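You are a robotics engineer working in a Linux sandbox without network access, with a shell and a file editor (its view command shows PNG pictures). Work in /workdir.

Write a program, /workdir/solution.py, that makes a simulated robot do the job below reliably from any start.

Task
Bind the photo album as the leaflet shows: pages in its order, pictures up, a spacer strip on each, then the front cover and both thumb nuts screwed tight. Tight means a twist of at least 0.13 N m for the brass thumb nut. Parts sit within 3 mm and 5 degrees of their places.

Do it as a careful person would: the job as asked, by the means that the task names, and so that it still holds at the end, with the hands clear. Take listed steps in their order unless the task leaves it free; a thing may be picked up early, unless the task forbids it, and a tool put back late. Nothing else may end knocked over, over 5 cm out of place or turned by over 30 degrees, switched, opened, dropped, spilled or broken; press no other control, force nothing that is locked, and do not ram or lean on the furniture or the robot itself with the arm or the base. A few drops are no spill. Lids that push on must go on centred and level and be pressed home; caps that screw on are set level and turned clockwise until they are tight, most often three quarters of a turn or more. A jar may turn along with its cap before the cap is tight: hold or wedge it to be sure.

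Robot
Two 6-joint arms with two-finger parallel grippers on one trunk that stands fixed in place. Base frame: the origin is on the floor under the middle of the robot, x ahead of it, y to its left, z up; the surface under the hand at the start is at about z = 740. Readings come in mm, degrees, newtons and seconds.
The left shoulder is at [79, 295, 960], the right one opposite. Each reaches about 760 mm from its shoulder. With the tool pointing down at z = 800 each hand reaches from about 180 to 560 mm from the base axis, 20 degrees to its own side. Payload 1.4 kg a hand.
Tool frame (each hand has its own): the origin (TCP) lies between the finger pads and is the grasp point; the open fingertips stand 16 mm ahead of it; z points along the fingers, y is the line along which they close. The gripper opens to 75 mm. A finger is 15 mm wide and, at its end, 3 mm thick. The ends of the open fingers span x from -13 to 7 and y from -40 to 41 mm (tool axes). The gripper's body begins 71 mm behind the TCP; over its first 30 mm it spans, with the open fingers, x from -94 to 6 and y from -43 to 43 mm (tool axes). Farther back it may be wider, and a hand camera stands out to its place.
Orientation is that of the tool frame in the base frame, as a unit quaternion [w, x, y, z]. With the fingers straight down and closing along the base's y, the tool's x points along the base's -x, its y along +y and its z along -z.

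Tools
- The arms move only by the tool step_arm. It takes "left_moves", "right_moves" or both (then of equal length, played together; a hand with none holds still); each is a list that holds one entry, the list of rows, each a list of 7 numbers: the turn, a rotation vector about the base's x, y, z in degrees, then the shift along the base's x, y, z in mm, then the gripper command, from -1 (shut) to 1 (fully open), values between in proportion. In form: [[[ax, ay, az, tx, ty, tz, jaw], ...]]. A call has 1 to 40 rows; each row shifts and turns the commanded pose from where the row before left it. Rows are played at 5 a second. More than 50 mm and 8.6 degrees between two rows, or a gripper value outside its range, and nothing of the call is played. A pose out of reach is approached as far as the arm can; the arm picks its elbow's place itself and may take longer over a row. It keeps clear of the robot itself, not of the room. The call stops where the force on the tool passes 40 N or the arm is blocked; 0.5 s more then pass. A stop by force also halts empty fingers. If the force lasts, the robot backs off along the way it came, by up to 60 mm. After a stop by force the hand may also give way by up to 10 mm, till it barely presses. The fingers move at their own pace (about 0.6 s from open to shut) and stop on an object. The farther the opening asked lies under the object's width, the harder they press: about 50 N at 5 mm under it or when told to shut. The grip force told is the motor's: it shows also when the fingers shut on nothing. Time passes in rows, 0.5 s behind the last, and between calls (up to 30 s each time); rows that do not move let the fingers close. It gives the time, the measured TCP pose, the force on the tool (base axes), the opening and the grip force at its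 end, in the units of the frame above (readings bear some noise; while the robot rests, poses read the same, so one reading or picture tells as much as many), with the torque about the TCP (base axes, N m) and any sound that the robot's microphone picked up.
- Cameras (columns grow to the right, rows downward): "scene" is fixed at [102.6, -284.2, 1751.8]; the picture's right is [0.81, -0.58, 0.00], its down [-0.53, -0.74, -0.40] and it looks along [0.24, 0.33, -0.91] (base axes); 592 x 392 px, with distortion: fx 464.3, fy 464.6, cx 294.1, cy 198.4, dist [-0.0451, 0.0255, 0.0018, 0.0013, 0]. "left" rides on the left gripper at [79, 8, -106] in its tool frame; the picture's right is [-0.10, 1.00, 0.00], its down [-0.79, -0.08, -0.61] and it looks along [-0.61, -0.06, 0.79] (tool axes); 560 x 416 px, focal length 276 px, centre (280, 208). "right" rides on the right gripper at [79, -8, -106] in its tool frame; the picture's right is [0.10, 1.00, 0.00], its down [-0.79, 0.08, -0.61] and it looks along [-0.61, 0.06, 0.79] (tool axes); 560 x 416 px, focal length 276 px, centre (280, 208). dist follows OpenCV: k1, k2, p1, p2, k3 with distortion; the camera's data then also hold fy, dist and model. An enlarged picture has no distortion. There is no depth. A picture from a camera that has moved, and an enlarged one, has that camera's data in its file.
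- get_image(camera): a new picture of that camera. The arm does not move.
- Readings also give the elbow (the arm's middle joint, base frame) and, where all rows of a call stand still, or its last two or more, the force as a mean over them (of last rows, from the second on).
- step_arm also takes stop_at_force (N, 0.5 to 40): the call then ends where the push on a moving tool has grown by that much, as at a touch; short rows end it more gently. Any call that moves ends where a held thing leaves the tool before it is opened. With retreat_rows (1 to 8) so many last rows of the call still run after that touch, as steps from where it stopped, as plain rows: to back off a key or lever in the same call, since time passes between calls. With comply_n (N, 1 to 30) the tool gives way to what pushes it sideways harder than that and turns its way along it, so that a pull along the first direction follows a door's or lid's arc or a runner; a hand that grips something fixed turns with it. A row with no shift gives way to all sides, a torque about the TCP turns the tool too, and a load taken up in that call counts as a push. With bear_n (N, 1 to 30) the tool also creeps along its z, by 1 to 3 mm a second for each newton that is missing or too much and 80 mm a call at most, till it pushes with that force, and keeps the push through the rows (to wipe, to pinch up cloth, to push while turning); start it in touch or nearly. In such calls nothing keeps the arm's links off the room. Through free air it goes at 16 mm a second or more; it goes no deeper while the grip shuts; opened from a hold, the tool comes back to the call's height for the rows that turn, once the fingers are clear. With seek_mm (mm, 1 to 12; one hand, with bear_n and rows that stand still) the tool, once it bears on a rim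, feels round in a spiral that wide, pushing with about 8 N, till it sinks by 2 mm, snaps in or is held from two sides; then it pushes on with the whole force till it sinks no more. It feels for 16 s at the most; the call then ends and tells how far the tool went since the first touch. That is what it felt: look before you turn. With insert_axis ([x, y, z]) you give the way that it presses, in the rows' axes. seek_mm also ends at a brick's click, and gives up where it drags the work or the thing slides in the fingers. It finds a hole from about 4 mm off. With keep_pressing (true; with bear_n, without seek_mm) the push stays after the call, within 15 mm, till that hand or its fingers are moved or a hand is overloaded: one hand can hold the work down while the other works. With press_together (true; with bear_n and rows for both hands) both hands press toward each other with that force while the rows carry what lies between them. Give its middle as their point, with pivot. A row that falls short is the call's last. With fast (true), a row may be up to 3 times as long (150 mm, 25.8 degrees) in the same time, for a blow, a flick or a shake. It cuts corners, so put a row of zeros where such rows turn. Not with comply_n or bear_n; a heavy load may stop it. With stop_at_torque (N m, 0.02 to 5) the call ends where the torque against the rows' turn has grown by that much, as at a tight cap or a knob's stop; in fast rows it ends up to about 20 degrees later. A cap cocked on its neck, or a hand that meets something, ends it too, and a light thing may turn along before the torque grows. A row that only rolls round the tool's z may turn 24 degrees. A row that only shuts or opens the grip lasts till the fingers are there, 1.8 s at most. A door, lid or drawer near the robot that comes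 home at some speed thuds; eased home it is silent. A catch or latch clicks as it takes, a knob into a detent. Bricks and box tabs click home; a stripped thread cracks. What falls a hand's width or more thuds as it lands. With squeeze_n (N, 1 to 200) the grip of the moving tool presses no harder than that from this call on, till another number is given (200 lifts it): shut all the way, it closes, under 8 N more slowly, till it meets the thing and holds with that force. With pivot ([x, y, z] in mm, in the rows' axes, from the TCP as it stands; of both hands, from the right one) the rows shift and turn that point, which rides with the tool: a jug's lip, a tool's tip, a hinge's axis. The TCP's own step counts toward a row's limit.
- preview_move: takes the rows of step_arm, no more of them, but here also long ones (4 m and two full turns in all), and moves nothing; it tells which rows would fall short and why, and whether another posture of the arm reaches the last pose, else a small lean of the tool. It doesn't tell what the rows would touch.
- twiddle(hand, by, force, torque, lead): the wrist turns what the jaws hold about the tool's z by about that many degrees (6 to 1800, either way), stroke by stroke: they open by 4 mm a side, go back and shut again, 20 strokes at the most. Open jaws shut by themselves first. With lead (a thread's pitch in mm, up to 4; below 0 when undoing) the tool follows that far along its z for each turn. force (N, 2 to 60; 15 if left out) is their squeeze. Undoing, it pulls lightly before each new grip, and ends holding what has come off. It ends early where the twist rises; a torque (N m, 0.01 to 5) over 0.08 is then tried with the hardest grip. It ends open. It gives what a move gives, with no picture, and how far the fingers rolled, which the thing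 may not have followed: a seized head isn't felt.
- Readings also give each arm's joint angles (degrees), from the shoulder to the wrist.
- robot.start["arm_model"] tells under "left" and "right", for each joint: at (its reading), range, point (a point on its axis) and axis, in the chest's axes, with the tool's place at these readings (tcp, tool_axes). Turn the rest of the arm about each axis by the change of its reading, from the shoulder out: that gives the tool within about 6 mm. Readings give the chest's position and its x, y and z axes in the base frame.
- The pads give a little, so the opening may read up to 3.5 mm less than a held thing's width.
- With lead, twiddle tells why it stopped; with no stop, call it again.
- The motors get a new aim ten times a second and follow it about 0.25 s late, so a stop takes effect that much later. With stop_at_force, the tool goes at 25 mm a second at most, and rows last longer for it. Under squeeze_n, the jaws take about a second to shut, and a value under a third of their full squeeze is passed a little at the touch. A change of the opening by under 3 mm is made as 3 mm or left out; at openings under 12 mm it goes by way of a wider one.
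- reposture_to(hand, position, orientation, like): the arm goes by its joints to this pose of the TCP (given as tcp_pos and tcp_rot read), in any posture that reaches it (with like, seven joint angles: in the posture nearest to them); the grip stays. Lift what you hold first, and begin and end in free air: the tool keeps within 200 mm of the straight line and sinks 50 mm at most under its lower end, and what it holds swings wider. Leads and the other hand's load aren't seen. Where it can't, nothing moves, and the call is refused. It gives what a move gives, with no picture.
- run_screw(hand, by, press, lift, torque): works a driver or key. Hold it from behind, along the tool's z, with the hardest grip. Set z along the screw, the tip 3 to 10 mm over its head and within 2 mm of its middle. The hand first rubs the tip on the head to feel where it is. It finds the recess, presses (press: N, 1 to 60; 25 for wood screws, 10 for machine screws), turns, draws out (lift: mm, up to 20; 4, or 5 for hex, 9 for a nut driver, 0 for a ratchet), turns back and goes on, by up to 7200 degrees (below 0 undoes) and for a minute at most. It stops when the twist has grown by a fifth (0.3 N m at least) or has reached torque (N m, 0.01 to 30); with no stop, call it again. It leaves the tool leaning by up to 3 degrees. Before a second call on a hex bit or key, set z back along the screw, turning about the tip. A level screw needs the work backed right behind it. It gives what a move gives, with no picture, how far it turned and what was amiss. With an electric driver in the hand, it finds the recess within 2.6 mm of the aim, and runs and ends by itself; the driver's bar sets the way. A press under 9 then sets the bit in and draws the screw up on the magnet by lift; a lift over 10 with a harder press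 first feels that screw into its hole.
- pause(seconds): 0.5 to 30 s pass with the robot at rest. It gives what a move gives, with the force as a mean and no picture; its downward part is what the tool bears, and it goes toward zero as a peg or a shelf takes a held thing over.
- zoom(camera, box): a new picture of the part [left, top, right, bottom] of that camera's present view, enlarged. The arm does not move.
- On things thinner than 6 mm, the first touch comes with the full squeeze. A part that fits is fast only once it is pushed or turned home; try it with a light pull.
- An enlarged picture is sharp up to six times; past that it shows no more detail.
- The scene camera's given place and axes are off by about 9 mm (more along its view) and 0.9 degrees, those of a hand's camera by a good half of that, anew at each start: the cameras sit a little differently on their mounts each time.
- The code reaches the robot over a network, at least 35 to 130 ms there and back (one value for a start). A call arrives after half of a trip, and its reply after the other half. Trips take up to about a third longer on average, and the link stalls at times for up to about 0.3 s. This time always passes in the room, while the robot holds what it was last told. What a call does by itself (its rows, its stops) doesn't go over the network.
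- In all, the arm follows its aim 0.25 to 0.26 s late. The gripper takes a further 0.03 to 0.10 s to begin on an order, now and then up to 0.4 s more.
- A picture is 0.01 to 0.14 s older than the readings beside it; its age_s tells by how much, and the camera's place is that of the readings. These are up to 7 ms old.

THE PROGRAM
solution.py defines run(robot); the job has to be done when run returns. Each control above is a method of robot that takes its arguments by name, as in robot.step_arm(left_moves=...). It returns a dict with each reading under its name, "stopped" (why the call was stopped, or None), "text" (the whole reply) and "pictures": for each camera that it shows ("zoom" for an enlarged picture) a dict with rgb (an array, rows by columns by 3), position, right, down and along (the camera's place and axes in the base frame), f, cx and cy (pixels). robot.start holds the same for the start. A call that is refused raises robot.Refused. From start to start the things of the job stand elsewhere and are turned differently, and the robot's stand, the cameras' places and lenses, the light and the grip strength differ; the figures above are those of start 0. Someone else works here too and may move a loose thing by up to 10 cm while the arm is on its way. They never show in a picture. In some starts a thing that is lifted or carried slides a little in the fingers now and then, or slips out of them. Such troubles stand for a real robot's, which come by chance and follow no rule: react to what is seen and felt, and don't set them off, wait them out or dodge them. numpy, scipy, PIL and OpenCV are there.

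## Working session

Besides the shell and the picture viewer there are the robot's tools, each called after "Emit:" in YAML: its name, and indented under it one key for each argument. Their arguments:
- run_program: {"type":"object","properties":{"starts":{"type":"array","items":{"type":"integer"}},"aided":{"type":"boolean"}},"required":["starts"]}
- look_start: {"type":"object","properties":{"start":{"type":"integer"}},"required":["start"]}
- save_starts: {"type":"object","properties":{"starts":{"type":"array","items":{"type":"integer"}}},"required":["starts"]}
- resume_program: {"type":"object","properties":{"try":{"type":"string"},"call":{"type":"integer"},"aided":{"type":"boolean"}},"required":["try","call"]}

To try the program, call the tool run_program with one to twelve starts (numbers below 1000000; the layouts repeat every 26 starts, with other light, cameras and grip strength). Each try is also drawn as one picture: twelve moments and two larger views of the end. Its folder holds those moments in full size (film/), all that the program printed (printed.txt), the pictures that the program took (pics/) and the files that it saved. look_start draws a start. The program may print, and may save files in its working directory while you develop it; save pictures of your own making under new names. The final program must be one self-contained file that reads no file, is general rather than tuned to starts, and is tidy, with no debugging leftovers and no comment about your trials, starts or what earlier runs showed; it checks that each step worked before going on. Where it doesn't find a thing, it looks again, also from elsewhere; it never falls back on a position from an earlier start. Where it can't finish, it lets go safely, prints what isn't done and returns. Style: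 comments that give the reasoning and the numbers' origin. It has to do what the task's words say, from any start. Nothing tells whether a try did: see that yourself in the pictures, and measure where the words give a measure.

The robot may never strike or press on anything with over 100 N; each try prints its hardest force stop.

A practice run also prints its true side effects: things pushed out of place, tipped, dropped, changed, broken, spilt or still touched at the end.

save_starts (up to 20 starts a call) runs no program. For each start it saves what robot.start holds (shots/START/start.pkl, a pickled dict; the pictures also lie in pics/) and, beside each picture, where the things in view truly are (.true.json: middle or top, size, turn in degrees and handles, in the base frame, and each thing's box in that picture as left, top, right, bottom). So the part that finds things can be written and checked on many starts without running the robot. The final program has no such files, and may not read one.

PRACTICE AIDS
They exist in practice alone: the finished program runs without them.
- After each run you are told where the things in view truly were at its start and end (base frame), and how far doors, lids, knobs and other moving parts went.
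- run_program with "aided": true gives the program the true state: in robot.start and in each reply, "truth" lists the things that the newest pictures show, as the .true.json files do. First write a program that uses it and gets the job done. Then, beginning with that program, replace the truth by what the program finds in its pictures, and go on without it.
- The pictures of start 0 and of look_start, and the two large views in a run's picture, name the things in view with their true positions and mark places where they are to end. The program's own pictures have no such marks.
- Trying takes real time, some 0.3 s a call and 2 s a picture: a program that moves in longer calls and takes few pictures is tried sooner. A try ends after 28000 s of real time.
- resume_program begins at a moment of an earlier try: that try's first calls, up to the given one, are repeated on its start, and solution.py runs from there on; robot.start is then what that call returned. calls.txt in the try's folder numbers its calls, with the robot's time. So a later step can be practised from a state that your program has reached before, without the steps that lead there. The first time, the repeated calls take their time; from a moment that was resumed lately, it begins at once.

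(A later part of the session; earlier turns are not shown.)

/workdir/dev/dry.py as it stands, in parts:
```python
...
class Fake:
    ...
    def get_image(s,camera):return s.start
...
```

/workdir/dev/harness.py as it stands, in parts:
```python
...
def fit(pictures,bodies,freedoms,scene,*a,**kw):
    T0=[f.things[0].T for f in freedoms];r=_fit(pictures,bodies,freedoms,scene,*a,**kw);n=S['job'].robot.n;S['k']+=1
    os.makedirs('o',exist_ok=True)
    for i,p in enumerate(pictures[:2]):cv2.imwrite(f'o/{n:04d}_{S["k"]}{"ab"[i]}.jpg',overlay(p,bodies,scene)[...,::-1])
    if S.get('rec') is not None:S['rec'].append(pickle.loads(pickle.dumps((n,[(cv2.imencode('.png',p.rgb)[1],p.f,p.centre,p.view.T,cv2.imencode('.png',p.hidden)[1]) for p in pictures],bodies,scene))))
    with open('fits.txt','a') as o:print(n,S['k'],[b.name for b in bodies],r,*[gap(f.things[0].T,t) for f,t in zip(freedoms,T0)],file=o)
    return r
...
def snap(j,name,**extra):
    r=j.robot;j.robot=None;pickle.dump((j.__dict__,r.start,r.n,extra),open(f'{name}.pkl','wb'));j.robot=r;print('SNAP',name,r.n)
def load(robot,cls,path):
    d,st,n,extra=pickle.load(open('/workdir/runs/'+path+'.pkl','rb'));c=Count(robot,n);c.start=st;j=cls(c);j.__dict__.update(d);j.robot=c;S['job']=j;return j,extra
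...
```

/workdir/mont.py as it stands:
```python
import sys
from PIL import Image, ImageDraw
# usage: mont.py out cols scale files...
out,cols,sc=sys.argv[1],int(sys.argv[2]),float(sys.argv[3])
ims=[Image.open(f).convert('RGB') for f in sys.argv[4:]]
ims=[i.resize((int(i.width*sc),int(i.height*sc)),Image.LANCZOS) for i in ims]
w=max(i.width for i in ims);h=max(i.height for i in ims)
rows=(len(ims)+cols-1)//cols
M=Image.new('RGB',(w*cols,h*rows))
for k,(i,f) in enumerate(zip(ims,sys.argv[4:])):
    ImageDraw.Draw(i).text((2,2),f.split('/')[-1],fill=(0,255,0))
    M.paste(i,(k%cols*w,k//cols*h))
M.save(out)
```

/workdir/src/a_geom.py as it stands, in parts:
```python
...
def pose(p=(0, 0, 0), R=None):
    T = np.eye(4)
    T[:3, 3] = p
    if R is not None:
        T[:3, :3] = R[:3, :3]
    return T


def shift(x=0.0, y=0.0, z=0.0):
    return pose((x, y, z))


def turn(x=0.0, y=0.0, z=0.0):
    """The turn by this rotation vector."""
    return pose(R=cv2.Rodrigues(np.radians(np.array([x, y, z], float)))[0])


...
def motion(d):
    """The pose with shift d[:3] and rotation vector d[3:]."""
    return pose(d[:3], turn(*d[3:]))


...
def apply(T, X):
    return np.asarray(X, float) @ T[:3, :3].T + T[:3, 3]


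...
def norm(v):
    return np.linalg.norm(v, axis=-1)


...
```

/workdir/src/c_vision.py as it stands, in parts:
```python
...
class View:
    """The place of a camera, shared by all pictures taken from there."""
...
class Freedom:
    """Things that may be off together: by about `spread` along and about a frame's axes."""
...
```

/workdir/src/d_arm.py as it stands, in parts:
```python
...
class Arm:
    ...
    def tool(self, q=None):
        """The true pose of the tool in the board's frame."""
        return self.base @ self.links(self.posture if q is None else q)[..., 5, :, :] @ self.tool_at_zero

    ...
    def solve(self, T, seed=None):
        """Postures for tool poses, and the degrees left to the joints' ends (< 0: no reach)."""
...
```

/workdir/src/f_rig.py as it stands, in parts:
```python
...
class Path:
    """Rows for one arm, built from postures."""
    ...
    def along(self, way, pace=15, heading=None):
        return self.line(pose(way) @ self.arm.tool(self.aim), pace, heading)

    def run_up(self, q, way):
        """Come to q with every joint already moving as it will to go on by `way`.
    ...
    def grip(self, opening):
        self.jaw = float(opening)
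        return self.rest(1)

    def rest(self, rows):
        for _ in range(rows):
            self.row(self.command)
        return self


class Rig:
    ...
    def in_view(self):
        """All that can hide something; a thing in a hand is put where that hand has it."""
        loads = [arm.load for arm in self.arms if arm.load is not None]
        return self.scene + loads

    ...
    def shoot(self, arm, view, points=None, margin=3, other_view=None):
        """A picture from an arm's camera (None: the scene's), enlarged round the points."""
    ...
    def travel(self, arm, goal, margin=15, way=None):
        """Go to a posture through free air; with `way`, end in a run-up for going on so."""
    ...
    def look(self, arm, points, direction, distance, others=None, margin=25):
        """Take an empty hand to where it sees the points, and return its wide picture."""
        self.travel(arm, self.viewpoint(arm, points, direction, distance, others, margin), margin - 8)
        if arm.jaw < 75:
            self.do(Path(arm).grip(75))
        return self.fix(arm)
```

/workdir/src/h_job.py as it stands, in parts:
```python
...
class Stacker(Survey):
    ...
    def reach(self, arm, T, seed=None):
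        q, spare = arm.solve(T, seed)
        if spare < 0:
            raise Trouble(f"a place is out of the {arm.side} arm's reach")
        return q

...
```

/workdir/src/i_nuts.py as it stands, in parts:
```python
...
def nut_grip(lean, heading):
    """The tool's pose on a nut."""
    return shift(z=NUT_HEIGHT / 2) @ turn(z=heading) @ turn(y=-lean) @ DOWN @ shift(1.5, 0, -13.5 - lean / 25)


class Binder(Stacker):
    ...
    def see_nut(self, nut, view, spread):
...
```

View /workdir/v/a.png

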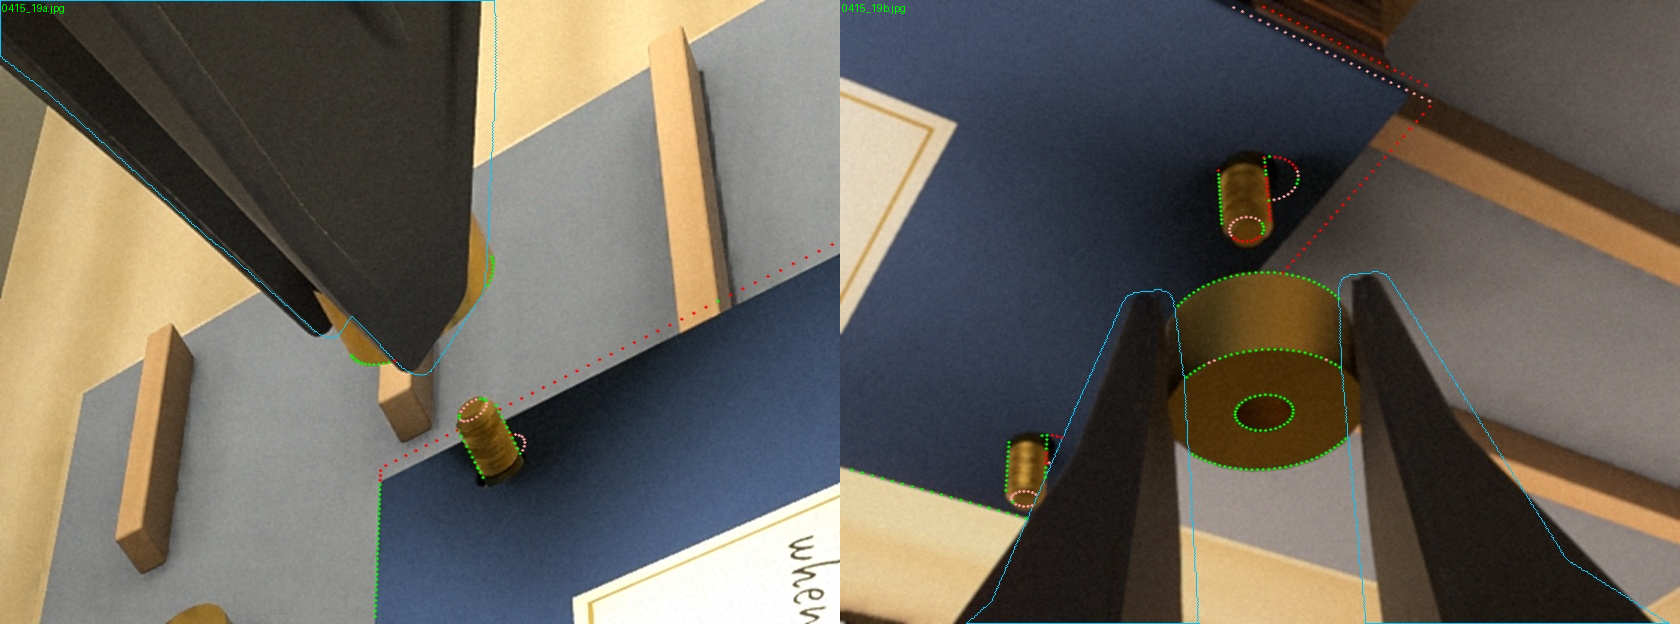

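```bash
cd /workdir; cat > solution.py <<'EOF'
import sys; sys.path.insert(0,'/workdir/dev')
from harness import *
@guarded
def run(robot):
    j,x=load(robot,Binder,'018_start4/nut');a=j.left;view=x['view'];X=x['X'];lean,h0,h1=x['plan'];n=a.load
    z=0
    for p in j.stack:
        p.T=j.album.T@shift(z=z);z+=1.6 if 'page' in p.name else 3
    def tr(w='nut'):return [t for t in j.robot.get_image(camera='left')['truth'] if w in t['name']]
    print(tr(''))
    held=inv(a.tool(a.aim))@n.T
    for k in range(6):
        hover=j.tip(X)@shift(z=4)@turn(z=h0-30)
        j.do(Path(a).run_up(j.reach(a,hover@inv(held),a.aim),DESCENT))
        sh=j.see_nut(n,view,(2,2,2,.3,.3,.3));a.load_in_hand=inv(a.tool())@n.T
        miss=gap(inv(hover)@n.T,np.eye(4));miss[5]=0;held=held@motion(miss*(1 if k==0 else .6))
        print('miss',gap(n.T,hover),sh,j.album.T[:3,3],a.force,a.torque)
        if norm(miss[:2])<.5 and k:break
    for k in range(5):
        j.do(Path(a).along((0,0,-2),CREEP,a.heading).rest(2))
        sh=j.see_nut(n,view,(2,2,2,.3,.3,.3))
        print('down',gap(n.T,j.tip(X)),sh,a.force,a.torque,j.robot.last['text'][-100:])
    print(tr())
    snap(j,'on',view=view,X=X,plan=(lean,h0,h1),held=held)
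EOF
```

```text
(no output)
```

Emit:
resume_program:
  try: "018_start4"
  call: 415
  aided: true

```text
start 4: the program ran to its end; ended at 884 s after 32 calls; force stops 0; side effects: album nut1 is still touched; picture: runs/019_start4/film.png
truly, at the start (base frame, mm): pink album page middle [530.0, -216.0, 826.0], turned 90.0 degrees; brown spacer strip middle [505.0, 300.0, 760.0], turned -90.0 degrees; yellow album page middle [380.0, -146.0, 826.0], turned 90.0 degrees; brown spacer strip middle [505.0, 240.0, 760.0], turned -90.0 degrees; green album page middle [530.0, -286.0, 826.0], turned 90.0 degrees; brown spacer strip middle [505.0, 180.0, 760.0], turned -90.0 degrees; orange album page middle [530.0, -146.0, 826.0], turned 90.0 degrees; brown spacer strip middle [370.0, 305.0, 760.0], turned -90.0 degrees; purple album page middle [380.0, -216.0, 826.0], turned 90.0 degrees; brown spacer strip middle [370.0, 250.0, 760.0], turned -90.0 degrees; album front cover middle [380.0, -290.0, 826.0], turned -48.0 degrees; brass thumb nut middle [355.0, 185.0, 752.0], turned 90.0 degrees; brass thumb nut middle [373.0, 125.0, 752.0], turned 110.0 degrees; album back cover middle [485.0, 45.0, 802.0], turned -90.0 degrees; bookbinding project board middle [455.0, 0.0, 762.0], turned -90.0 degrees; keepsake box middle [465.0, -735.0, 755.0], turned -90.0 degrees
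truly, at the end (base frame, mm): pink album page middle [485.0, 45.0, 787.0], turned -90.0 degrees; brown spacer strip middle [484.0, 108.0, 797.0], turned -90.0 degrees; yellow album page middle [485.0, 45.0, 791.0], turned -90.0 degrees; brown spacer strip middle [484.0, 108.0, 806.0], turned -90.0 degrees; green album page middle [486.0, 44.0, 796.0], turned -90.0 degrees; brown spacer strip middle [485.0, 108.0, 801.0], turned -90.0 degrees; orange album page middle [485.0, 44.0, 801.0], turned -90.0 degrees; brown spacer strip middle [484.0, 109.0, 792.0], turned -90.0 degrees; purple album page middle [485.0, 44.0, 805.0], turned -90.0 degrees; brown spacer strip middle [485.0, 108.0, 788.0], turned -90.0 degrees; album front cover middle [485.0, 45.0, 809.0], turned -90.0 degrees; brass thumb nut middle [355.0, 185.0, 752.0], turned 90.0 degrees; brass thumb nut middle [455.0, 110.0, 827.0], turned 175.0 degrees; album back cover middle [485.0, 44.0, 802.0], turned -90.0 degrees; bookbinding project board middle [455.0, 0.0, 762.0], turned -90.0 degrees; photo album leaflet middle [799.0, 33.0, 873.0], turned -89.0 degrees
```

```bash
cd /workdir; cut -c1-900 runs/019_start4/log.txt; python mont.py v/a.png 2 .7 $(ls runs/019_start4/o/* | tail -12 | head -2) $(ls runs/019_start4/o/* | tail -2)
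```

```text
[{'name': 'pink album page', 'centre': [485.0, 45.0, 787.0], 'size': [150.0, 106.0, 5.0], 'yaw': -90.0, 'tilt': 0, 'foot_top_z': [785.0, 790.0]}, {'name': 'brown spacer strip', 'centre': [484.0, 108.0, 797.0], 'size': [20.0, 106.0, 3.0], 'yaw': -90.0, 'tilt': 0, 'foot_top_z': [796.0, 799.0]}, {'name': 'yellow album page', 'centre': [485.0, 45.0, 792.0], 'size': [150.0, 106.0, 5.0], 'yaw': -90.0, 'tilt': 0, 'foot_top_z': [789.0, 794.0]}, {'name': 'brown spacer strip', 'centre': [484.0, 108.0, 807.0], 'size': [20.0, 106.0, 3.0], 'yaw': -90.0, 'tilt': 0, 'foot_top_z': [805.0, 808.0]}, {'name': 'green album page', 'centre': [486.0, 44.0, 796.0], 'size': [150.0, 106.0, 5.0], 'yaw': -90.0, 'tilt': 0, 'foot_top_z': [794.0, 799.0]}, {'name': 'brown spacer strip', 'centre': [485.0, 108.0, 802.0], 'size': [20.0, 106.0, 3.0], 'yaw': -90.0, 'tilt': 0, 'foot_top_z': [800.0, 803.0]}, {'name': 'orange 
miss [-1.63 -1.77  2.66 -0.55 -0.05  0.46] [0.78 0.44 0.42] [ -0.98  63.49 785.  ] [1.2 0.3 0.8] [-0.02  0.05 -0.01]
miss [-0.32 -0.44  0.35 -0.16  0.14  0.32] [0.81 0.43 0.41] [ -1.   63.5 785. ] [-0.2  0.2  0.3] [ 0.01  0.   -0.02]
miss [ 0.25  0.78 -1.4   0.02  1.05  0.18] [0.79 0.4  0.47] [ -1.   63.5 785. ] [-2.   1.7  0.8] [-0.04 -0.03  0.  ]
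miss [ 0.5   0.29  0.63 -0.22  0.62  0.07] [0.74 0.37 0.35] [ -1.01  63.5  785.  ] [0.3 0.5 0.2] [-0.02  0.03 -0.01]
miss [ 0.07  0.42 -1.84  0.09  1.06  0.06] [0.76 0.24 0.38] [ -1.02  63.5  785.  ] [-0.8  0.4  0.4] [ 0.    0.02 -0.03]
down [ 1.47  0.92  0.52  0.26  1.59 35.12] [0.81 0.4  0.31] [-0.3  0.8  2.8] [-0.01 -0.01 -0.02] 4.45 times; it has an f, cx and cy of its own
down [-1.28  2.33  2.9   0.48  1.77 34.89] [0.76 0.1  0.28] [0.2 1.  1.1] [ 0.01 -0.01  0.01] 4.45 times; it has an f, cx and cy of its own
down [ 2.25  1.4  -0.28  0.23  2.11 35.06] [0.81 0.35 0.32] [0.8 0.8 3.2] [0.   0.04 0.  ] 4.46 times; it has an f, cx and cy of its own
down [ 2.36  1.41 -0.25  0.16  2.08 35.04] [0.89 0.32 0.33] [-0.3  0.4  5.1] [0.01 0.04 0.  ] 4.46 times; it has an f, cx and cy of its own
down [ 2.46  1.34 -0.3   0.16  2.14 35.05] [0.88 0.3  0.29] [ 1.5 -0.7  5.2] [ 0.02  0.06 -0.02] 4.46 times; it has an f, cx and cy of its own
[{'name': 'brass thumb nut', 'centre': [355.0, 185.0, 752.0], 'size': [21.0, 22.0, 11.0], 'yaw': 90.0, 'tilt': 0, 'foot_top_z': [747.0, 758.0]}, {'name': 'brass thumb nut', 'centre': [454.0, 110.0, 827.0], 'size': [21.0, 22.0, 11.0], 'yaw': 175.0, 'tilt': 1, 'foot_top_z': [821.0, 833.0]}]
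SNAP on 447
```

View /workdir/v/a.png

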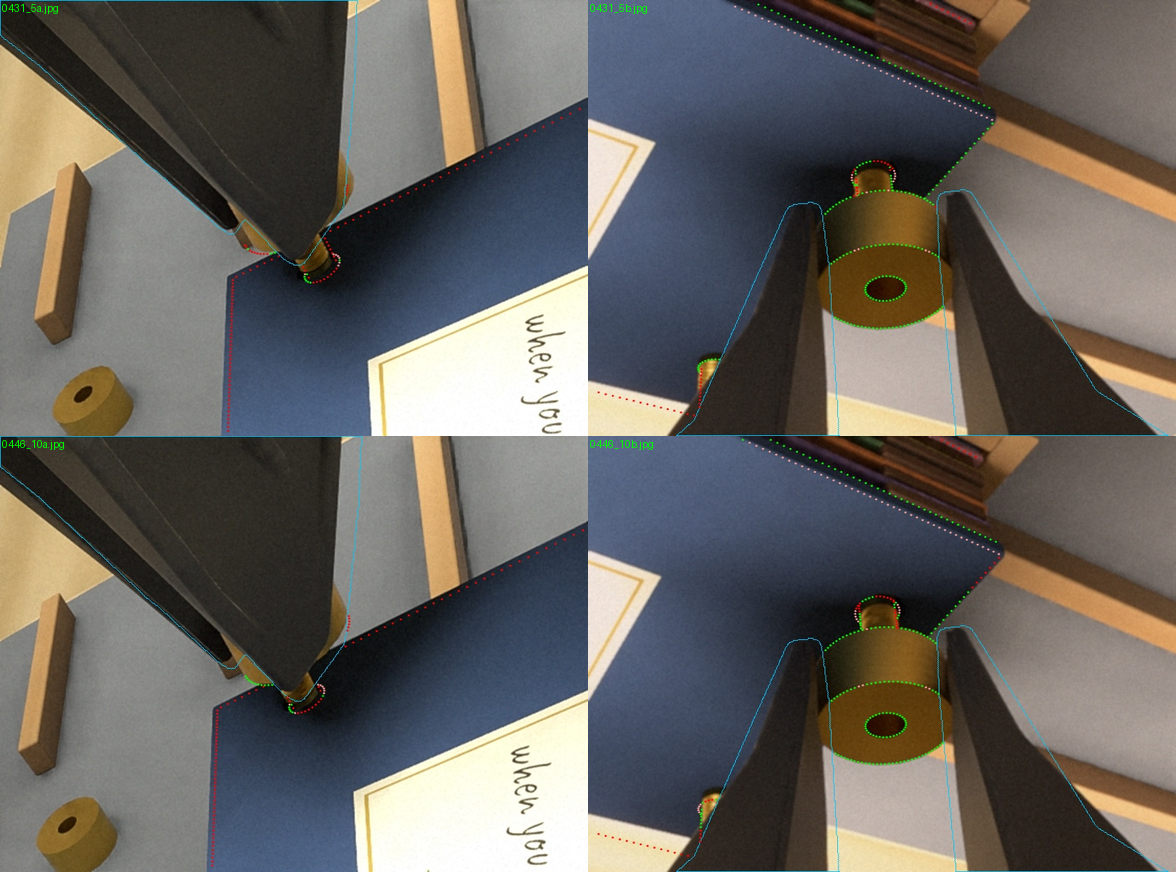

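```bash
cd /workdir; cat > solution.py <<'EOF'
import sys; sys.path.insert(0,'/workdir/dev')
from harness import *
@guarded
def run(robot):
    j,x=load(robot,Binder,'018_start4/nut');a=j.left;X=x['X'];lean,h0,h1=x['plan'];n=a.load
    z=0
    for p in j.stack:
        p.T=j.album.T@shift(z=z);z+=1.6 if 'page' in p.name else 3
    def tr(w='nut'):return [(t['centre'],t['yaw'],t['tilt'],t['foot_top_z']) for t in j.robot.get_image(camera='left')['truth'] if w in t['name'] and t['centre'][2]>770]
    H=-30
    work=[j.reach(a,j.tip(X)@shift(z=z)@turn(z=h)@inv(a.load_in_hand)) for z,h in[(20,H)]+[(0,h) for h in np.linspace(h0,h1,6)]]
    j.travel(a,work[0],way=DESCENT)
    w=j.look(j.right,np.vstack([apply(j.tip(X),NUT_SPACE),SPINE]),(0.3,-1,.7),210,work);view=w.view
    cover=j.stack[-1]
    own=View(a.tool()@a.mount)
    P=[j.shoot(a,own),w,j.shoot(j.right,view,SPINE,other_view=own),j.shoot(a,own,SPINE)]
    print(lib.fit(P,[j.board,j.album,cover,n],[Freedom([own,n],(3,3,3,.7,.7,.7)),Freedom(view,(1,1,1,.3,.3,.3)),Freedom(j.album,(.7,.7,0,0,0,.3)),Freedom(cover,(1,1,.5,.2,.2,1))],j.in_view()),j.album.T[:3,3],gap(cover.T,j.album.T))
    held=inv(a.tool(a.aim))@n.T
    for k in range(8):
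        hover=j.tip(X)@shift(z=4)@turn(z=H)
        j.do(Path(a).run_up(j.reach(a,hover@inv(held),a.aim),DESCENT))
        sh=j.see_nut(n,view,(2,2,2,.3,.3,.3));a.load_in_hand=inv(a.tool())@n.T
        miss=gap(inv(hover)@n.T,np.eye(4));miss[5]=0;held=held@motion(miss*(1 if k==0 else .6))
        print('miss',gap(n.T,hover),sh,j.album.T[:3,3],a.force,a.torque)
        if norm(miss[:2])<.5 and k:break
    for k in range(5):
        j.do(Path(a).along((0,0,-2),CREEP,a.heading).rest(2))
        sh=j.see_nut(n,view,(2,2,2,.3,.3,.3))
        print('down',gap(n.T,j.tip(X)),sh,a.force,a.torque)
    print(tr())
    snap(j,'on',view=view,X=X,plan=(lean,h0,h1),held=held)
EOF
```

```text
(no output)
```

Emit:
resume_program:
  try: "018_start4"
  call: 415
  aided: true

```text
start 4: the program ran to its end; ended at 884 s after 31 calls; force stops 0; side effects: album nut1 is still touched; picture: runs/020_start4/film.png
truly, at the start (base frame, mm): pink album page middle [530.0, -216.0, 826.0], turned 90.0 degrees; brown spacer strip middle [505.0, 300.0, 760.0], turned -90.0 degrees; yellow album page middle [380.0, -146.0, 826.0], turned 90.0 degrees; brown spacer strip middle [505.0, 240.0, 760.0], turned -90.0 degrees; green album page middle [530.0, -286.0, 826.0], turned 90.0 degrees; brown spacer strip middle [505.0, 180.0, 760.0], turned -90.0 degrees; orange album page middle [530.0, -146.0, 826.0], turned 90.0 degrees; brown spacer strip middle [370.0, 305.0, 760.0], turned -90.0 degrees; purple album page middle [380.0, -216.0, 826.0], turned 90.0 degrees; brown spacer strip middle [370.0, 250.0, 760.0], turned -90.0 degrees; album front cover middle [380.0, -290.0, 826.0], turned -48.0 degrees; brass thumb nut middle [355.0, 185.0, 752.0], turned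 90.0 degrees; brass thumb nut middle [373.0, 125.0, 752.0], turned 110.0 degrees; album back cover middle [485.0, 45.0, 802.0], turned -90.0 degrees; bookbinding project board middle [455.0, 0.0, 762.0], turned -90.0 degrees; keepsake box middle [465.0, -735.0, 755.0], turned -90.0 degrees
truly, at the end (base frame, mm): pink album page middle [484.0, 45.0, 787.0], turned -90.0 degrees; brown spacer strip middle [484.0, 108.0, 797.0], turned -90.0 degrees; yellow album page middle [485.0, 45.0, 792.0], turned -90.0 degrees; brown spacer strip middle [484.0, 108.0, 807.0], turned -90.0 degrees; green album page middle [485.0, 44.0, 796.0], turned -90.0 degrees; brown spacer strip middle [485.0, 108.0, 802.0], turned -90.0 degrees; orange album page middle [485.0, 44.0, 801.0], turned -90.0 degrees; brown spacer strip middle [484.0, 109.0, 793.0], turned -90.0 degrees; purple album page middle [485.0, 44.0, 806.0], turned -90.0 degrees; brown spacer strip middle [485.0, 108.0, 788.0], turned -90.0 degrees; album front cover middle [484.0, 45.0, 810.0], turned -90.0 degrees; brass thumb nut middle [355.0, 185.0, 752.0], turned 90.0 degrees; brass thumb nut middle [452.0, 109.0, 823.0], turned 110.0 degrees; album back cover middle [485.0, 45.0, 802.0], turned -90.0 degrees; bookbinding project board middle [455.0, 0.0, 762.0], turned -90.0 degrees; photo album leaflet middle [799.0, 33.0, 873.0], turned -89.0 degrees
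```

```bash
cd /workdir; R=runs/020_start4; cut -c1-300 $R/log.txt; python mont.py v/a.png 2 .7 $(ls $R/o/* | tail -12 | head -2) $(ls $R/o/* | tail -2)
```

```text
[0.9  0.92 0.83 0.76] [ -0.36  63.02 785.  ] [-0.1   0.85 23.24 -0.15  0.17  0.19]
miss [ 0.81 -1.68 -3.28  1.01 -0.05 -0.11] [0.72 0.38 0.72] [ -0.48  62.97 785.  ] [-1.2  0.7 -0.7] [-0.01 -0.01 -0.01]
miss [ 0.72  0.64  0.74  0.73 -0.36 -0.2 ] [0.95 0.66 0.59] [ -0.64  62.93 785.  ] [0.5 0.1 0. ] [-0.03  0.    0.03]
miss [ 0.35 -0.23  0.47  0.59 -0.39  0.03] [0.95 0.65 0.55] [ -0.77  62.91 785.  ] [ 0.  -0.3  0.8] [ 0.    0.01 -0.01]
down [ -0.55  -0.01   1.22   0.84  -0.5  -29.83] [0.87 0.7  0.64] [-0.1  0.   0.9] [-0.01 -0.01  0.  ]
down [ -0.53  -0.97  -1.68   0.66  -0.6  -29.79] [0.83 0.53 0.6 ] [0.7 0.7 0.2] [-0.02  0.02 -0.03]
down [  0.07  -0.37  -2.46   0.9   -0.95 -29.8 ] [0.91 0.79 0.65] [ 1.  -0.2 -0.6] [-0.02  0.03 -0.04]
down [ -0.43  -0.67  -4.55   1.24  -0.58 -29.41] [0.75 0.76 0.67] [-0.1  0.4  1.9] [ 0.08 -0.02  0.02]
down [ -0.37  -0.71  -4.65   1.21  -0.6  -29.4 ] [0.75 0.76 0.65] [-1.9  0.   2.5] [0.04 0.01 0.  ]
[([452.0, 109.0, 823.0], 110.0, 0, [818.0, 829.0])]
SNAP on 446
```

View /workdir/v/a.png

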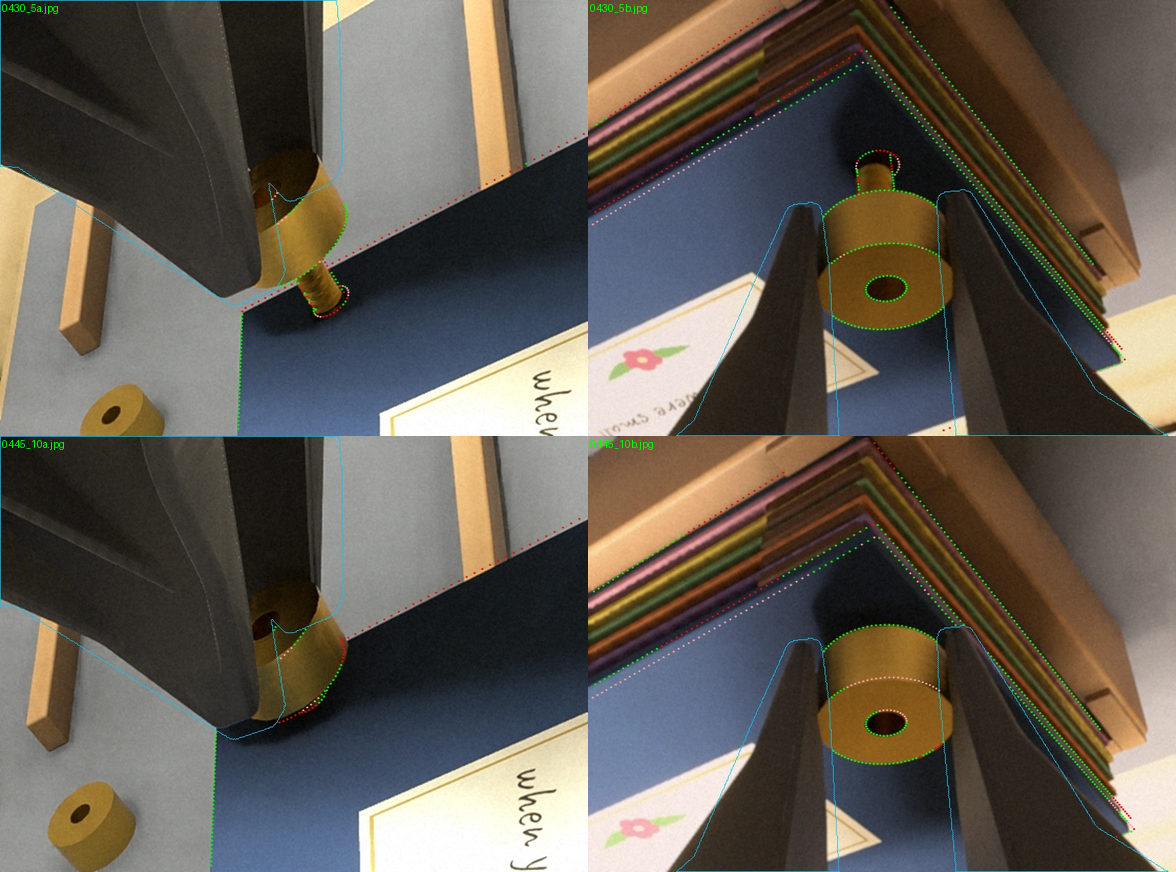

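```bash
cd /workdir; cat > solution.py <<'EOF'
import sys; sys.path.insert(0,'/workdir/dev')
from harness import *
@guarded
def run(robot):
    j,x=load(robot,Binder,'020_start4/on');a=j.left;X=x['X'];lean,h0,h1=x['plan'];n=a.load;view=x['view'];cover=j.stack[-1]
    def tr():
        T=j.robot.get_image(camera='left')['truth']
        return [(t['centre'],t['yaw'],t['tilt'],t['foot_top_z']) for t in T if ('nut' in t['name'] and t['centre'][2]>770) or 'back' in t['name']]
    def arc(path,z0,z1,ha,hb,off=np.zeros(3)):
        k=int(abs(hb-ha)/7)+2
        for z,h in zip(np.linspace(z0,z1,k)[1:],np.linspace(ha,hb,k)[1:]):
            path.to(a.solve(pose(off)@j.tip(X)@shift(z=z)@nut_grip(lean,h),path.aim)[0],50)
        return path
    def see():
        own=View(a.tool()@a.mount);T0=own.T
        P=[j.shoot(a,own),j.shoot(j.right,view,apply(n.T,NUT_SPACE*1.5),other_view=own),j.shoot(a,own,apply(n.T,NUT_SPACE*1.5))]
        sh=lib.fit(P,[n,j.board,cover],[Freedom(own,(2,2,2,.5,.5,.5)),Freedom(n,(.5,.5,1,0,0,0)),Freedom(cover,(.5,.5,.1,0,0,.4))],j.in_view())
        return gap(n.T,j.tip(X))[:3],gap(own.T@inv(a.mount),a.tool())[:3],gap(a.tool(),a.tool(a.aim))[:3],sh
    z=-4.6
    j.do(arc(Path(a),z-3,z-3.3,-30,h1).rest(3));print('stroke',a.force,a.torque,a.opening,tr())
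    a.load=None;n.T=j.tip(X)@shift(z=z);j.scene.append(n)
    for s in range(4):
        j.do(Path(a).grip(34).rest(3));print('  end',*see())
        z=n.T[2,3]-j.tip(X)[2,3]
        j.do(arc(Path(a),z+2,z+2,h1,-30).rest(2));print('  mid',*see())
        j.do(arc(Path(a),z+2,z+1,-30,h0).rest(2));print('  start',*see())
        j.do(Path(a).grip(0).rest(3),squeeze_n=12);print('  shut',a.force,a.torque,a.opening,j.robot.last['left_gripper_force'])
        j.do(arc(Path(a),z+1,z+.7,h0,-30));print('  half',a.force,a.torque,a.opening)
        j.do(arc(Path(a),z+.7,z+.5,-30,h1));print('stroke',a.force,a.torque,a.opening,tr())
    snap(j,'four',view=view,X=X,plan=(lean,h0,h1))
EOF
```

```text
(no output)
```

Emit:
resume_program:
  try: "020_start4"
  call: 446
  aided: true

```text
start 4: the program ran to its end; ended at 976 s after 66 calls; force stops 0; side effects: album nut1 is still touched; picture: runs/021_start4/film.png
truly, at the start (base frame, mm): pink album page middle [530.0, -216.0, 826.0], turned 90.0 degrees; brown spacer strip middle [505.0, 300.0, 760.0], turned -90.0 degrees; yellow album page middle [380.0, -146.0, 826.0], turned 90.0 degrees; brown spacer strip middle [505.0, 240.0, 760.0], turned -90.0 degrees; green album page middle [530.0, -286.0, 826.0], turned 90.0 degrees; brown spacer strip middle [505.0, 180.0, 760.0], turned -90.0 degrees; orange album page middle [530.0, -146.0, 826.0], turned 90.0 degrees; brown spacer strip middle [370.0, 305.0, 760.0], turned -90.0 degrees; purple album page middle [380.0, -216.0, 826.0], turned 90.0 degrees; brown spacer strip middle [370.0, 250.0, 760.0], turned -90.0 degrees; album front cover middle [380.0, -290.0, 826.0], turned -48.0 degrees; brass thumb nut middle [355.0, 185.0, 752.0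], turned 90.0 degrees; brass thumb nut middle [373.0, 125.0, 752.0], turned 110.0 degrees; album back cover middle [485.0, 45.0, 802.0], turned -90.0 degrees; bookbinding project board middle [455.0, 0.0, 762.0], turned -90.0 degrees; keepsake box middle [465.0, -735.0, 755.0], turned -90.0 degrees
truly, at the end (base frame, mm): pink album page middle [484.0, 44.0, 787.0], turned -90.0 degrees; brown spacer strip middle [484.0, 107.0, 797.0], turned -90.0 degrees; yellow album page middle [485.0, 44.0, 792.0], turned -90.0 degrees; brown spacer strip middle [484.0, 107.0, 807.0], turned -90.0 degrees; green album page middle [485.0, 43.0, 796.0], turned -90.0 degrees; brown spacer strip middle [484.0, 107.0, 802.0], turned -90.0 degrees; orange album page middle [485.0, 43.0, 801.0], turned -90.0 degrees; brown spacer strip middle [484.0, 108.0, 793.0], turned -90.0 degrees; purple album page middle [485.0, 43.0, 806.0], turned -90.0 degrees; brown spacer strip middle [484.0, 108.0, 788.0], turned -90.0 degrees; album front cover middle [484.0, 44.0, 810.0], turned -90.0 degrees; brass thumb nut middle [355.0, 185.0, 752.0], turned 90.0 degrees; brass thumb nut middle [452.0, 108.0, 821.0], turned 4.0 degrees; album back cover middle [484.0, 44.0, 802.0], turned -90.0 degrees; bookbinding project board middle [455.0, 0.0, 762.0], turned -90.0 degrees; photo album leaflet middle [799.0, 33.0, 873.0], turned -89.0 degrees
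```

```bash
cd /workdir; R=runs/021_start4; cut -c1-300 $R/log.txt
```

```text
stroke [-0.3  0.2  1.4] [0.11 0.06 0.05] 21.1 [([452.0, 109.0, 823.0], 20.0, 0, [817.0, 828.0]), ([485.0, 45.0, 802.0], -90.0, 0, [782.0, 822.0])]
  end [-0.2  -0.16 -5.22] [-0.    1.76  0.58] [1.04 0.77 2.77] [0.57 0.61 0.74]
  mid [-0.18  0.07 -5.38] [-1.04  0.66  0.08] [-0.94  0.02 -0.75] [0.39 0.6  0.78]
  start [-0.09 -0.84 -4.99] [-0.08 -0.4  -1.36] [-1.01 -0.65  1.03] [0.95 0.55 0.63]
  shut [-1.3  1.3  0.8] [-0.03  0.04 -0.01] 21.1 14.2
  half [-1.6  1.4 -0.5] [ 0.03 -0.05  0.06] 21.1
stroke [-2.2  1.8  0.2] [ 0.   -0.06  0.02] 20.9 [([451.0, 108.0, 822.0], -165.0, 0, [817.0, 828.0]), ([484.0, 44.0, 802.0], -90.0, 0, [782.0, 822.0])]
  end [-0.75 -1.11 -5.99] [-0.14  1.4   0.87] [1.   0.59 1.08] [0.6  0.59 0.76]
  mid [ 0.06 -0.37 -6.03] [-1.21  0.7  -0.63] [-0.63 -1.22 -1.35] [0.29 0.59 0.75]
  start [-0.05 -0.43 -6.09] [-0.54 -0.47 -1.5 ] [-0.02 -0.82  1.47] [0.77 0.56 0.63]
  shut [-1.3  0.6  0.3] [-0.01  0.   -0.02] 20.9 10.5
  half [ 0.4 -0.1 -0.8] [ 0.04 -0.07  0.09] 20.9
stroke [-3.6  2.3  0.4] [ 0.05 -0.09  0.06] 20.9 [([452.0, 108.0, 822.0], 11.0, 0, [816.0, 827.0]), ([484.0, 44.0, 802.0], -90.0, 0, [782.0, 822.0])]
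  end [-0.25 -0.2  -5.08] [0.03 0.32 1.16] [-0.87 -0.67  0.78] [0.49 0.53 0.75]
  mid [-0.58  0.5  -4.95] [-0.99  0.21  0.17] [-0.94 -0.06 -1.1 ] [0.45 0.59 0.71]
  start [-0.66  0.12 -4.83] [-0.7   0.97 -0.35] [-0.98  0.18  0.87] [0.77 0.48 0.67]
  shut [-2.3  1.9  0.7] [-0.04 -0.06 -0.01] 20.8 14.1
  half [ 1.8 -1.3  0.4] [-0.01 -0.02  0.05] 20.7
stroke [ 0.3 -0.1  0.7] [ 0.   -0.05  0.04] 20.7 [([451.0, 108.0, 821.0], -172.0, 0, [816.0, 827.0]), ([484.0, 44.0, 802.0], -90.0, 0, [782.0, 822.0])]
  end [-0.33  0.48 -5.33] [-0.43  1.38  1.12] [ 0.06 -0.13  0.73] [0.52 0.56 0.67]
  mid [-0.86  0.72 -5.37] [-0.86  0.97 -0.64] [-2.03  0.31 -1.2 ] [0.48 0.61 0.72]
  start [-0.89  0.18 -5.27] [-0.69  1.38  0.25] [ 0.45 -1.56  0.17] [0.79 0.51 0.67]
  shut [-1.5  2.7 -0.5] [-0.01  0.01 -0.04] 20.9 14.4
  half [ 2.1 -1.5 -0.7] [0.04 0.02 0.06] 20.9
stroke [-2.4  1.8 -0.1] [-0.03 -0.1   0.01] 20.9 [([452.0, 108.0, 821.0], 4.0, 0, [815.0, 826.0]), ([484.0, 44.0, 802.0], -90.0, 0, [782.0, 822.0])]
SNAP four 512
```

```bash
cd /workdir; cat > dev/nutx.py <<'EOF'
from harness import *
class X:
    def __init__(s,robot,path):
        s.j,x=load(robot,Binder,path);s.x=x;j=s.j;s.a=j.left;s.X=x['X'];s.lean,s.h0,s.h1=x['plan'];s.view=x['view']
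    def tr(s):
        T=s.j.robot.get_image(camera='left')['truth']
        return [(t['centre'],t['yaw'],t['tilt'],t['foot_top_z']) for t in T if ('nut' in t['name'] and t['centre'][2]>770) or 'back' in t['name']]
    def arc(s,z0,z1,ha,hb,path=None):
        k=int(abs(hb-ha)/7)+2;path=path or Path(s.a)
        for z,h in zip(np.linspace(z0,z1,k)[1:],np.linspace(ha,hb,k)[1:]):
            path.to(s.a.solve(s.j.tip(s.X)@shift(z=z)@nut_grip(s.lean,h),path.aim)[0],50)
        return path
EOF
cat > solution.py <<'EOF'
import sys; sys.path.insert(0,'/workdir/dev')
from nutx import *
@guarded
def run(robot):
    s=X(robot,'021_start4/four');j,a=s.j,s.a
    z=-6.9
    for k in range(11):
        j.do(s.arc(z+2,z+1,s.h1,s.h0,Path(a).grip(34).rest(2)).rest(1))
        j.do(Path(a).grip(0).rest(3),squeeze_n=12)
        if k==6:snap(j,'late',**s.x)
        H=np.linspace(s.h0,s.h1,2 if k<6 else 7);t=[]
        for ha,hb in zip(H,H[1:]):
            j.do(s.arc(z+1,z+1,ha,hb));t.append(a.torque[2]);z-=(ha-hb)/360;z=max(z,-11.3)
        print('stroke',round(z,1),a.force,np.array(t),a.opening,s.tr(),[l for l in j.robot.last['text'].split('\n') if 'sound' in l.lower()])
    snap(j,'tight',**s.x)
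EOF
```

```text
(no output)
```

Emit:
resume_program:
  try: "021_start4"
  call: 512
  aided: true

```text
start 4: the program ran to its end; ended at 1167 s after 69 calls; force stops 0; side effects: album nut1 is still touched; picture: runs/022_start4/film.png
truly, at the start (base frame, mm): pink album page middle [530.0, -216.0, 826.0], turned 90.0 degrees; brown spacer strip middle [505.0, 300.0, 760.0], turned -90.0 degrees; yellow album page middle [380.0, -146.0, 826.0], turned 90.0 degrees; brown spacer strip middle [505.0, 240.0, 760.0], turned -90.0 degrees; green album page middle [530.0, -286.0, 826.0], turned 90.0 degrees; brown spacer strip middle [505.0, 180.0, 760.0], turned -90.0 degrees; orange album page middle [530.0, -146.0, 826.0], turned 90.0 degrees; brown spacer strip middle [370.0, 305.0, 760.0], turned -90.0 degrees; purple album page middle [380.0, -216.0, 826.0], turned 90.0 degrees; brown spacer strip middle [370.0, 250.0, 760.0], turned -90.0 degrees; album front cover middle [380.0, -290.0, 826.0], turned -48.0 degrees; brass thumb nut middle [355.0, 185.0, 752.0], turned 90.0 degrees; brass thumb nut middle [373.0, 125.0, 752.0], turned 110.0 degrees; album back cover middle [485.0, 45.0, 802.0], turned -90.0 degrees; bookbinding project board middle [455.0, 0.0, 762.0], turned -90.0 degrees; keepsake box middle [465.0, -735.0, 755.0], turned -90.0 degrees
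truly, at the end (base frame, mm): pink album page middle [484.0, 45.0, 787.0], turned -90.0 degrees; brown spacer strip middle [484.0, 108.0, 798.0], turned -90.0 degrees; yellow album page middle [485.0, 45.0, 792.0], turned -90.0 degrees; brown spacer strip middle [485.0, 107.0, 807.0], turned -90.0 degrees; green album page middle [485.0, 44.0, 797.0], turned -90.0 degrees; brown spacer strip middle [485.0, 108.0, 802.0], turned -90.0 degrees; orange album page middle [485.0, 44.0, 802.0], turned -90.0 degrees; brown spacer strip middle [484.0, 109.0, 793.0], turned -90.0 degrees; purple album page middle [485.0, 43.0, 806.0], turned -90.0 degrees; brown spacer strip middle [485.0, 108.0, 788.0], turned -90.0 degrees; album front cover middle [484.0, 45.0, 810.0], turned -90.0 degrees; brass thumb nut middle [355.0, 185.0, 752.0], turned 90.0 degrees; brass thumb nut middle [452.0, 109.0, 817.0], turned 86.0 degrees; album back cover middle [485.0, 44.0, 802.0], turned -90.0 degrees; bookbinding project board middle [455.0, 0.0, 762.0], turned -90.0 degrees; photo album leaflet middle [799.0, 33.0, 873.0], turned -89.0 degrees
```

```bash
cd /workdir; R=runs/022_start4; cut -c1-300 $R/log.txt
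```

```text
stroke -7.4 [-1.3  1.6 -0.8] [0.01] 21.1 [([451.0, 108.0, 820.0], 179.0, 0, [815.0, 826.0]), ([484.0, 44.0, 802.0], -90.0, 0, [782.0, 822.0])] []
stroke -7.9 [ 0.5  0.7 -0.8] [0.06] 20.9 [([452.0, 108.0, 820.0], -6.0, 0, [814.0, 825.0]), ([484.0, 44.0, 802.0], -90.0, 0, [782.0, 822.0])] []
stroke -8.4 [-4.9  1.9  0.2] [0.05] 20.8 [([451.0, 108.0, 819.0], 170.0, 0, [814.0, 825.0]), ([484.0, 44.0, 802.0], -90.0, 0, [782.0, 822.0])] []
stroke -9.0 [1.9 0.2 0.9] [0.03] 20.8 [([452.0, 108.0, 819.0], -12.0, 0, [813.0, 824.0]), ([484.0, 44.0, 802.0], -90.0, 0, [782.0, 822.0])] []
stroke -9.5 [ 2.5 -0.5  1.2] [0.03] 20.9 [([451.0, 108.0, 818.0], 165.0, 0, [813.0, 824.0]), ([484.0, 44.0, 802.0], -90.0, 0, [782.0, 822.0])] []
stroke -10.0 [-3.1  2.3  0. ] [0.06] 20.9 [([452.0, 108.0, 818.0], -19.0, 0, [812.0, 823.0]), ([484.0, 44.0, 802.0], -90.0, 0, [782.0, 822.0])] []
SNAP late 538
stroke -10.5 [-3.7  3.  -0.7] [0.06 0.05 0.04 0.01 0.04 0.02] 20.9 [([451.0, 108.0, 817.0], 156.0, 0, [812.0, 823.0]), ([484.0, 44.0, 802.0], -90.0, 0, [782.0, 822.0])] []
stroke -11.0 [-0.9  1.9  0.6] [0.07 0.09 0.12 0.09 0.15 0.06] 20.9 [([451.0, 108.0, 817.0], 107.0, 0, [812.0, 823.0]), ([484.0, 44.0, 802.0], -90.0, 0, [782.0, 822.0])] []
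stroke -11.3 [-4.2  2.2  1.3] [0.16 0.13 0.12 0.1  0.14 0.09] 21.1 [([452.0, 109.0, 817.0], 104.0, 0, [812.0, 823.0]), ([484.0, 44.0, 802.0], -90.0, 0, [782.0, 822.0])] []
stroke -11.3 [-2.3  1.2 -0.3] [0.07 0.08 0.1  0.08 0.05 0.09] 21.1 [([452.0, 109.0, 817.0], 98.0, 0, [812.0, 823.0]), ([485.0, 44.0, 802.0], -90.0, 0, [782.0, 822.0])] []
stroke -11.3 [ 0.5 -0.2  0.4] [0.08 0.13 0.14 0.02 0.1  0.06] 20.9 [([452.0, 109.0, 817.0], 86.0, 0, [812.0, 823.0]), ([485.0, 44.0, 802.0], -90.0, 0, [782.0, 822.0])] []
SNAP tight 581
```

```bash
cd /workdir; cat > solution.py <<'EOF'
import sys; sys.path.insert(0,'/workdir/dev')
from nutx import *
@guarded
def run(robot):
    s=X(robot,'022_start4/tight');j,a=s.j,s.a
    z=-10.8;h=s.h1
    for sq in (20,30,200,200):
        j.do(s.arc(z+2,z+1,h,20,Path(a).grip(34).rest(2)).rest(1));h=20
        j.do(Path(a).grip(0).rest(3),squeeze_n=sq);print('squeeze',sq,j.robot.last['left_gripper_force'],a.opening,a.torque)
        for k in range(8):
            j.do(s.arc(z+1,z+1,h,h-12).rest(1));h-=12
            t=[l for l in j.robot.last['text'].split('\n') if not l.startswith(('left','right','chest','time'))]
            print(' ',h,a.force,a.torque,a.opening,s.tr(),t)
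    j.do(Path(a).grip(34).rest(2).along((0,0,30)))
    print(j.robot.last['text'],j.robot.last.keys())
EOF
```

```text
(no output)
```

Emit:
resume_program:
  try: "022_start4"
  call: 581
  aided: true

```text
start 4: the program ran to its end; ended at 1238 s after 73 calls; force stops 0; side effects: none; picture: runs/023_start4/film.png
truly, at the start (base frame, mm): pink album page middle [530.0, -216.0, 826.0], turned 90.0 degrees; brown spacer strip middle [505.0, 300.0, 760.0], turned -90.0 degrees; yellow album page middle [380.0, -146.0, 826.0], turned 90.0 degrees; brown spacer strip middle [505.0, 240.0, 760.0], turned -90.0 degrees; green album page middle [530.0, -286.0, 826.0], turned 90.0 degrees; brown spacer strip middle [505.0, 180.0, 760.0], turned -90.0 degrees; orange album page middle [530.0, -146.0, 826.0], turned 90.0 degrees; brown spacer strip middle [370.0, 305.0, 760.0], turned -90.0 degrees; purple album page middle [380.0, -216.0, 826.0], turned 90.0 degrees; brown spacer strip middle [370.0, 250.0, 760.0], turned -90.0 degrees; album front cover middle [380.0, -290.0, 826.0], turned -48.0 degrees; brass thumb nut middle [355.0, 185.0, 752.0], turned 90.0 degrees; brass thumb nut middle [373.0, 125.0, 752.0], turned 110.0 degrees; album back cover middle [485.0, 45.0, 802.0], turned -90.0 degrees; bookbinding project board middle [455.0, 0.0, 762.0], turned -90.0 degrees; keepsake box middle [465.0, -735.0, 755.0], turned -90.0 degrees
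truly, at the end (base frame, mm): pink album page middle [485.0, 45.0, 787.0], turned -91.0 degrees; brown spacer strip middle [485.0, 108.0, 798.0], turned -91.0 degrees; yellow album page middle [485.0, 45.0, 792.0], turned -91.0 degrees; brown spacer strip middle [485.0, 108.0, 807.0], turned -91.0 degrees; green album page middle [486.0, 44.0, 797.0], turned -91.0 degrees; brown spacer strip middle [486.0, 108.0, 802.0], turned -91.0 degrees; orange album page middle [485.0, 44.0, 801.0], turned -91.0 degrees; brown spacer strip middle [485.0, 109.0, 793.0], turned -91.0 degrees; purple album page middle [485.0, 44.0, 806.0], turned -91.0 degrees; brown spacer strip middle [486.0, 108.0, 788.0], turned -90.0 degrees; album front cover middle [485.0, 45.0, 810.0], turned -91.0 degrees; brass thumb nut middle [355.0, 185.0, 752.0], turned 90.0 degrees; brass thumb nut middle [453.0, 109.0, 817.0], turned 27.0 degrees; album back cover middle [485.0, 45.0, 802.0], turned -91.0 degrees; bookbinding project board middle [455.0, 0.0, 762.0], turned -90.0 degrees; photo album leaflet middle [799.0, 33.0, 873.0], turned -89.0 degrees
```

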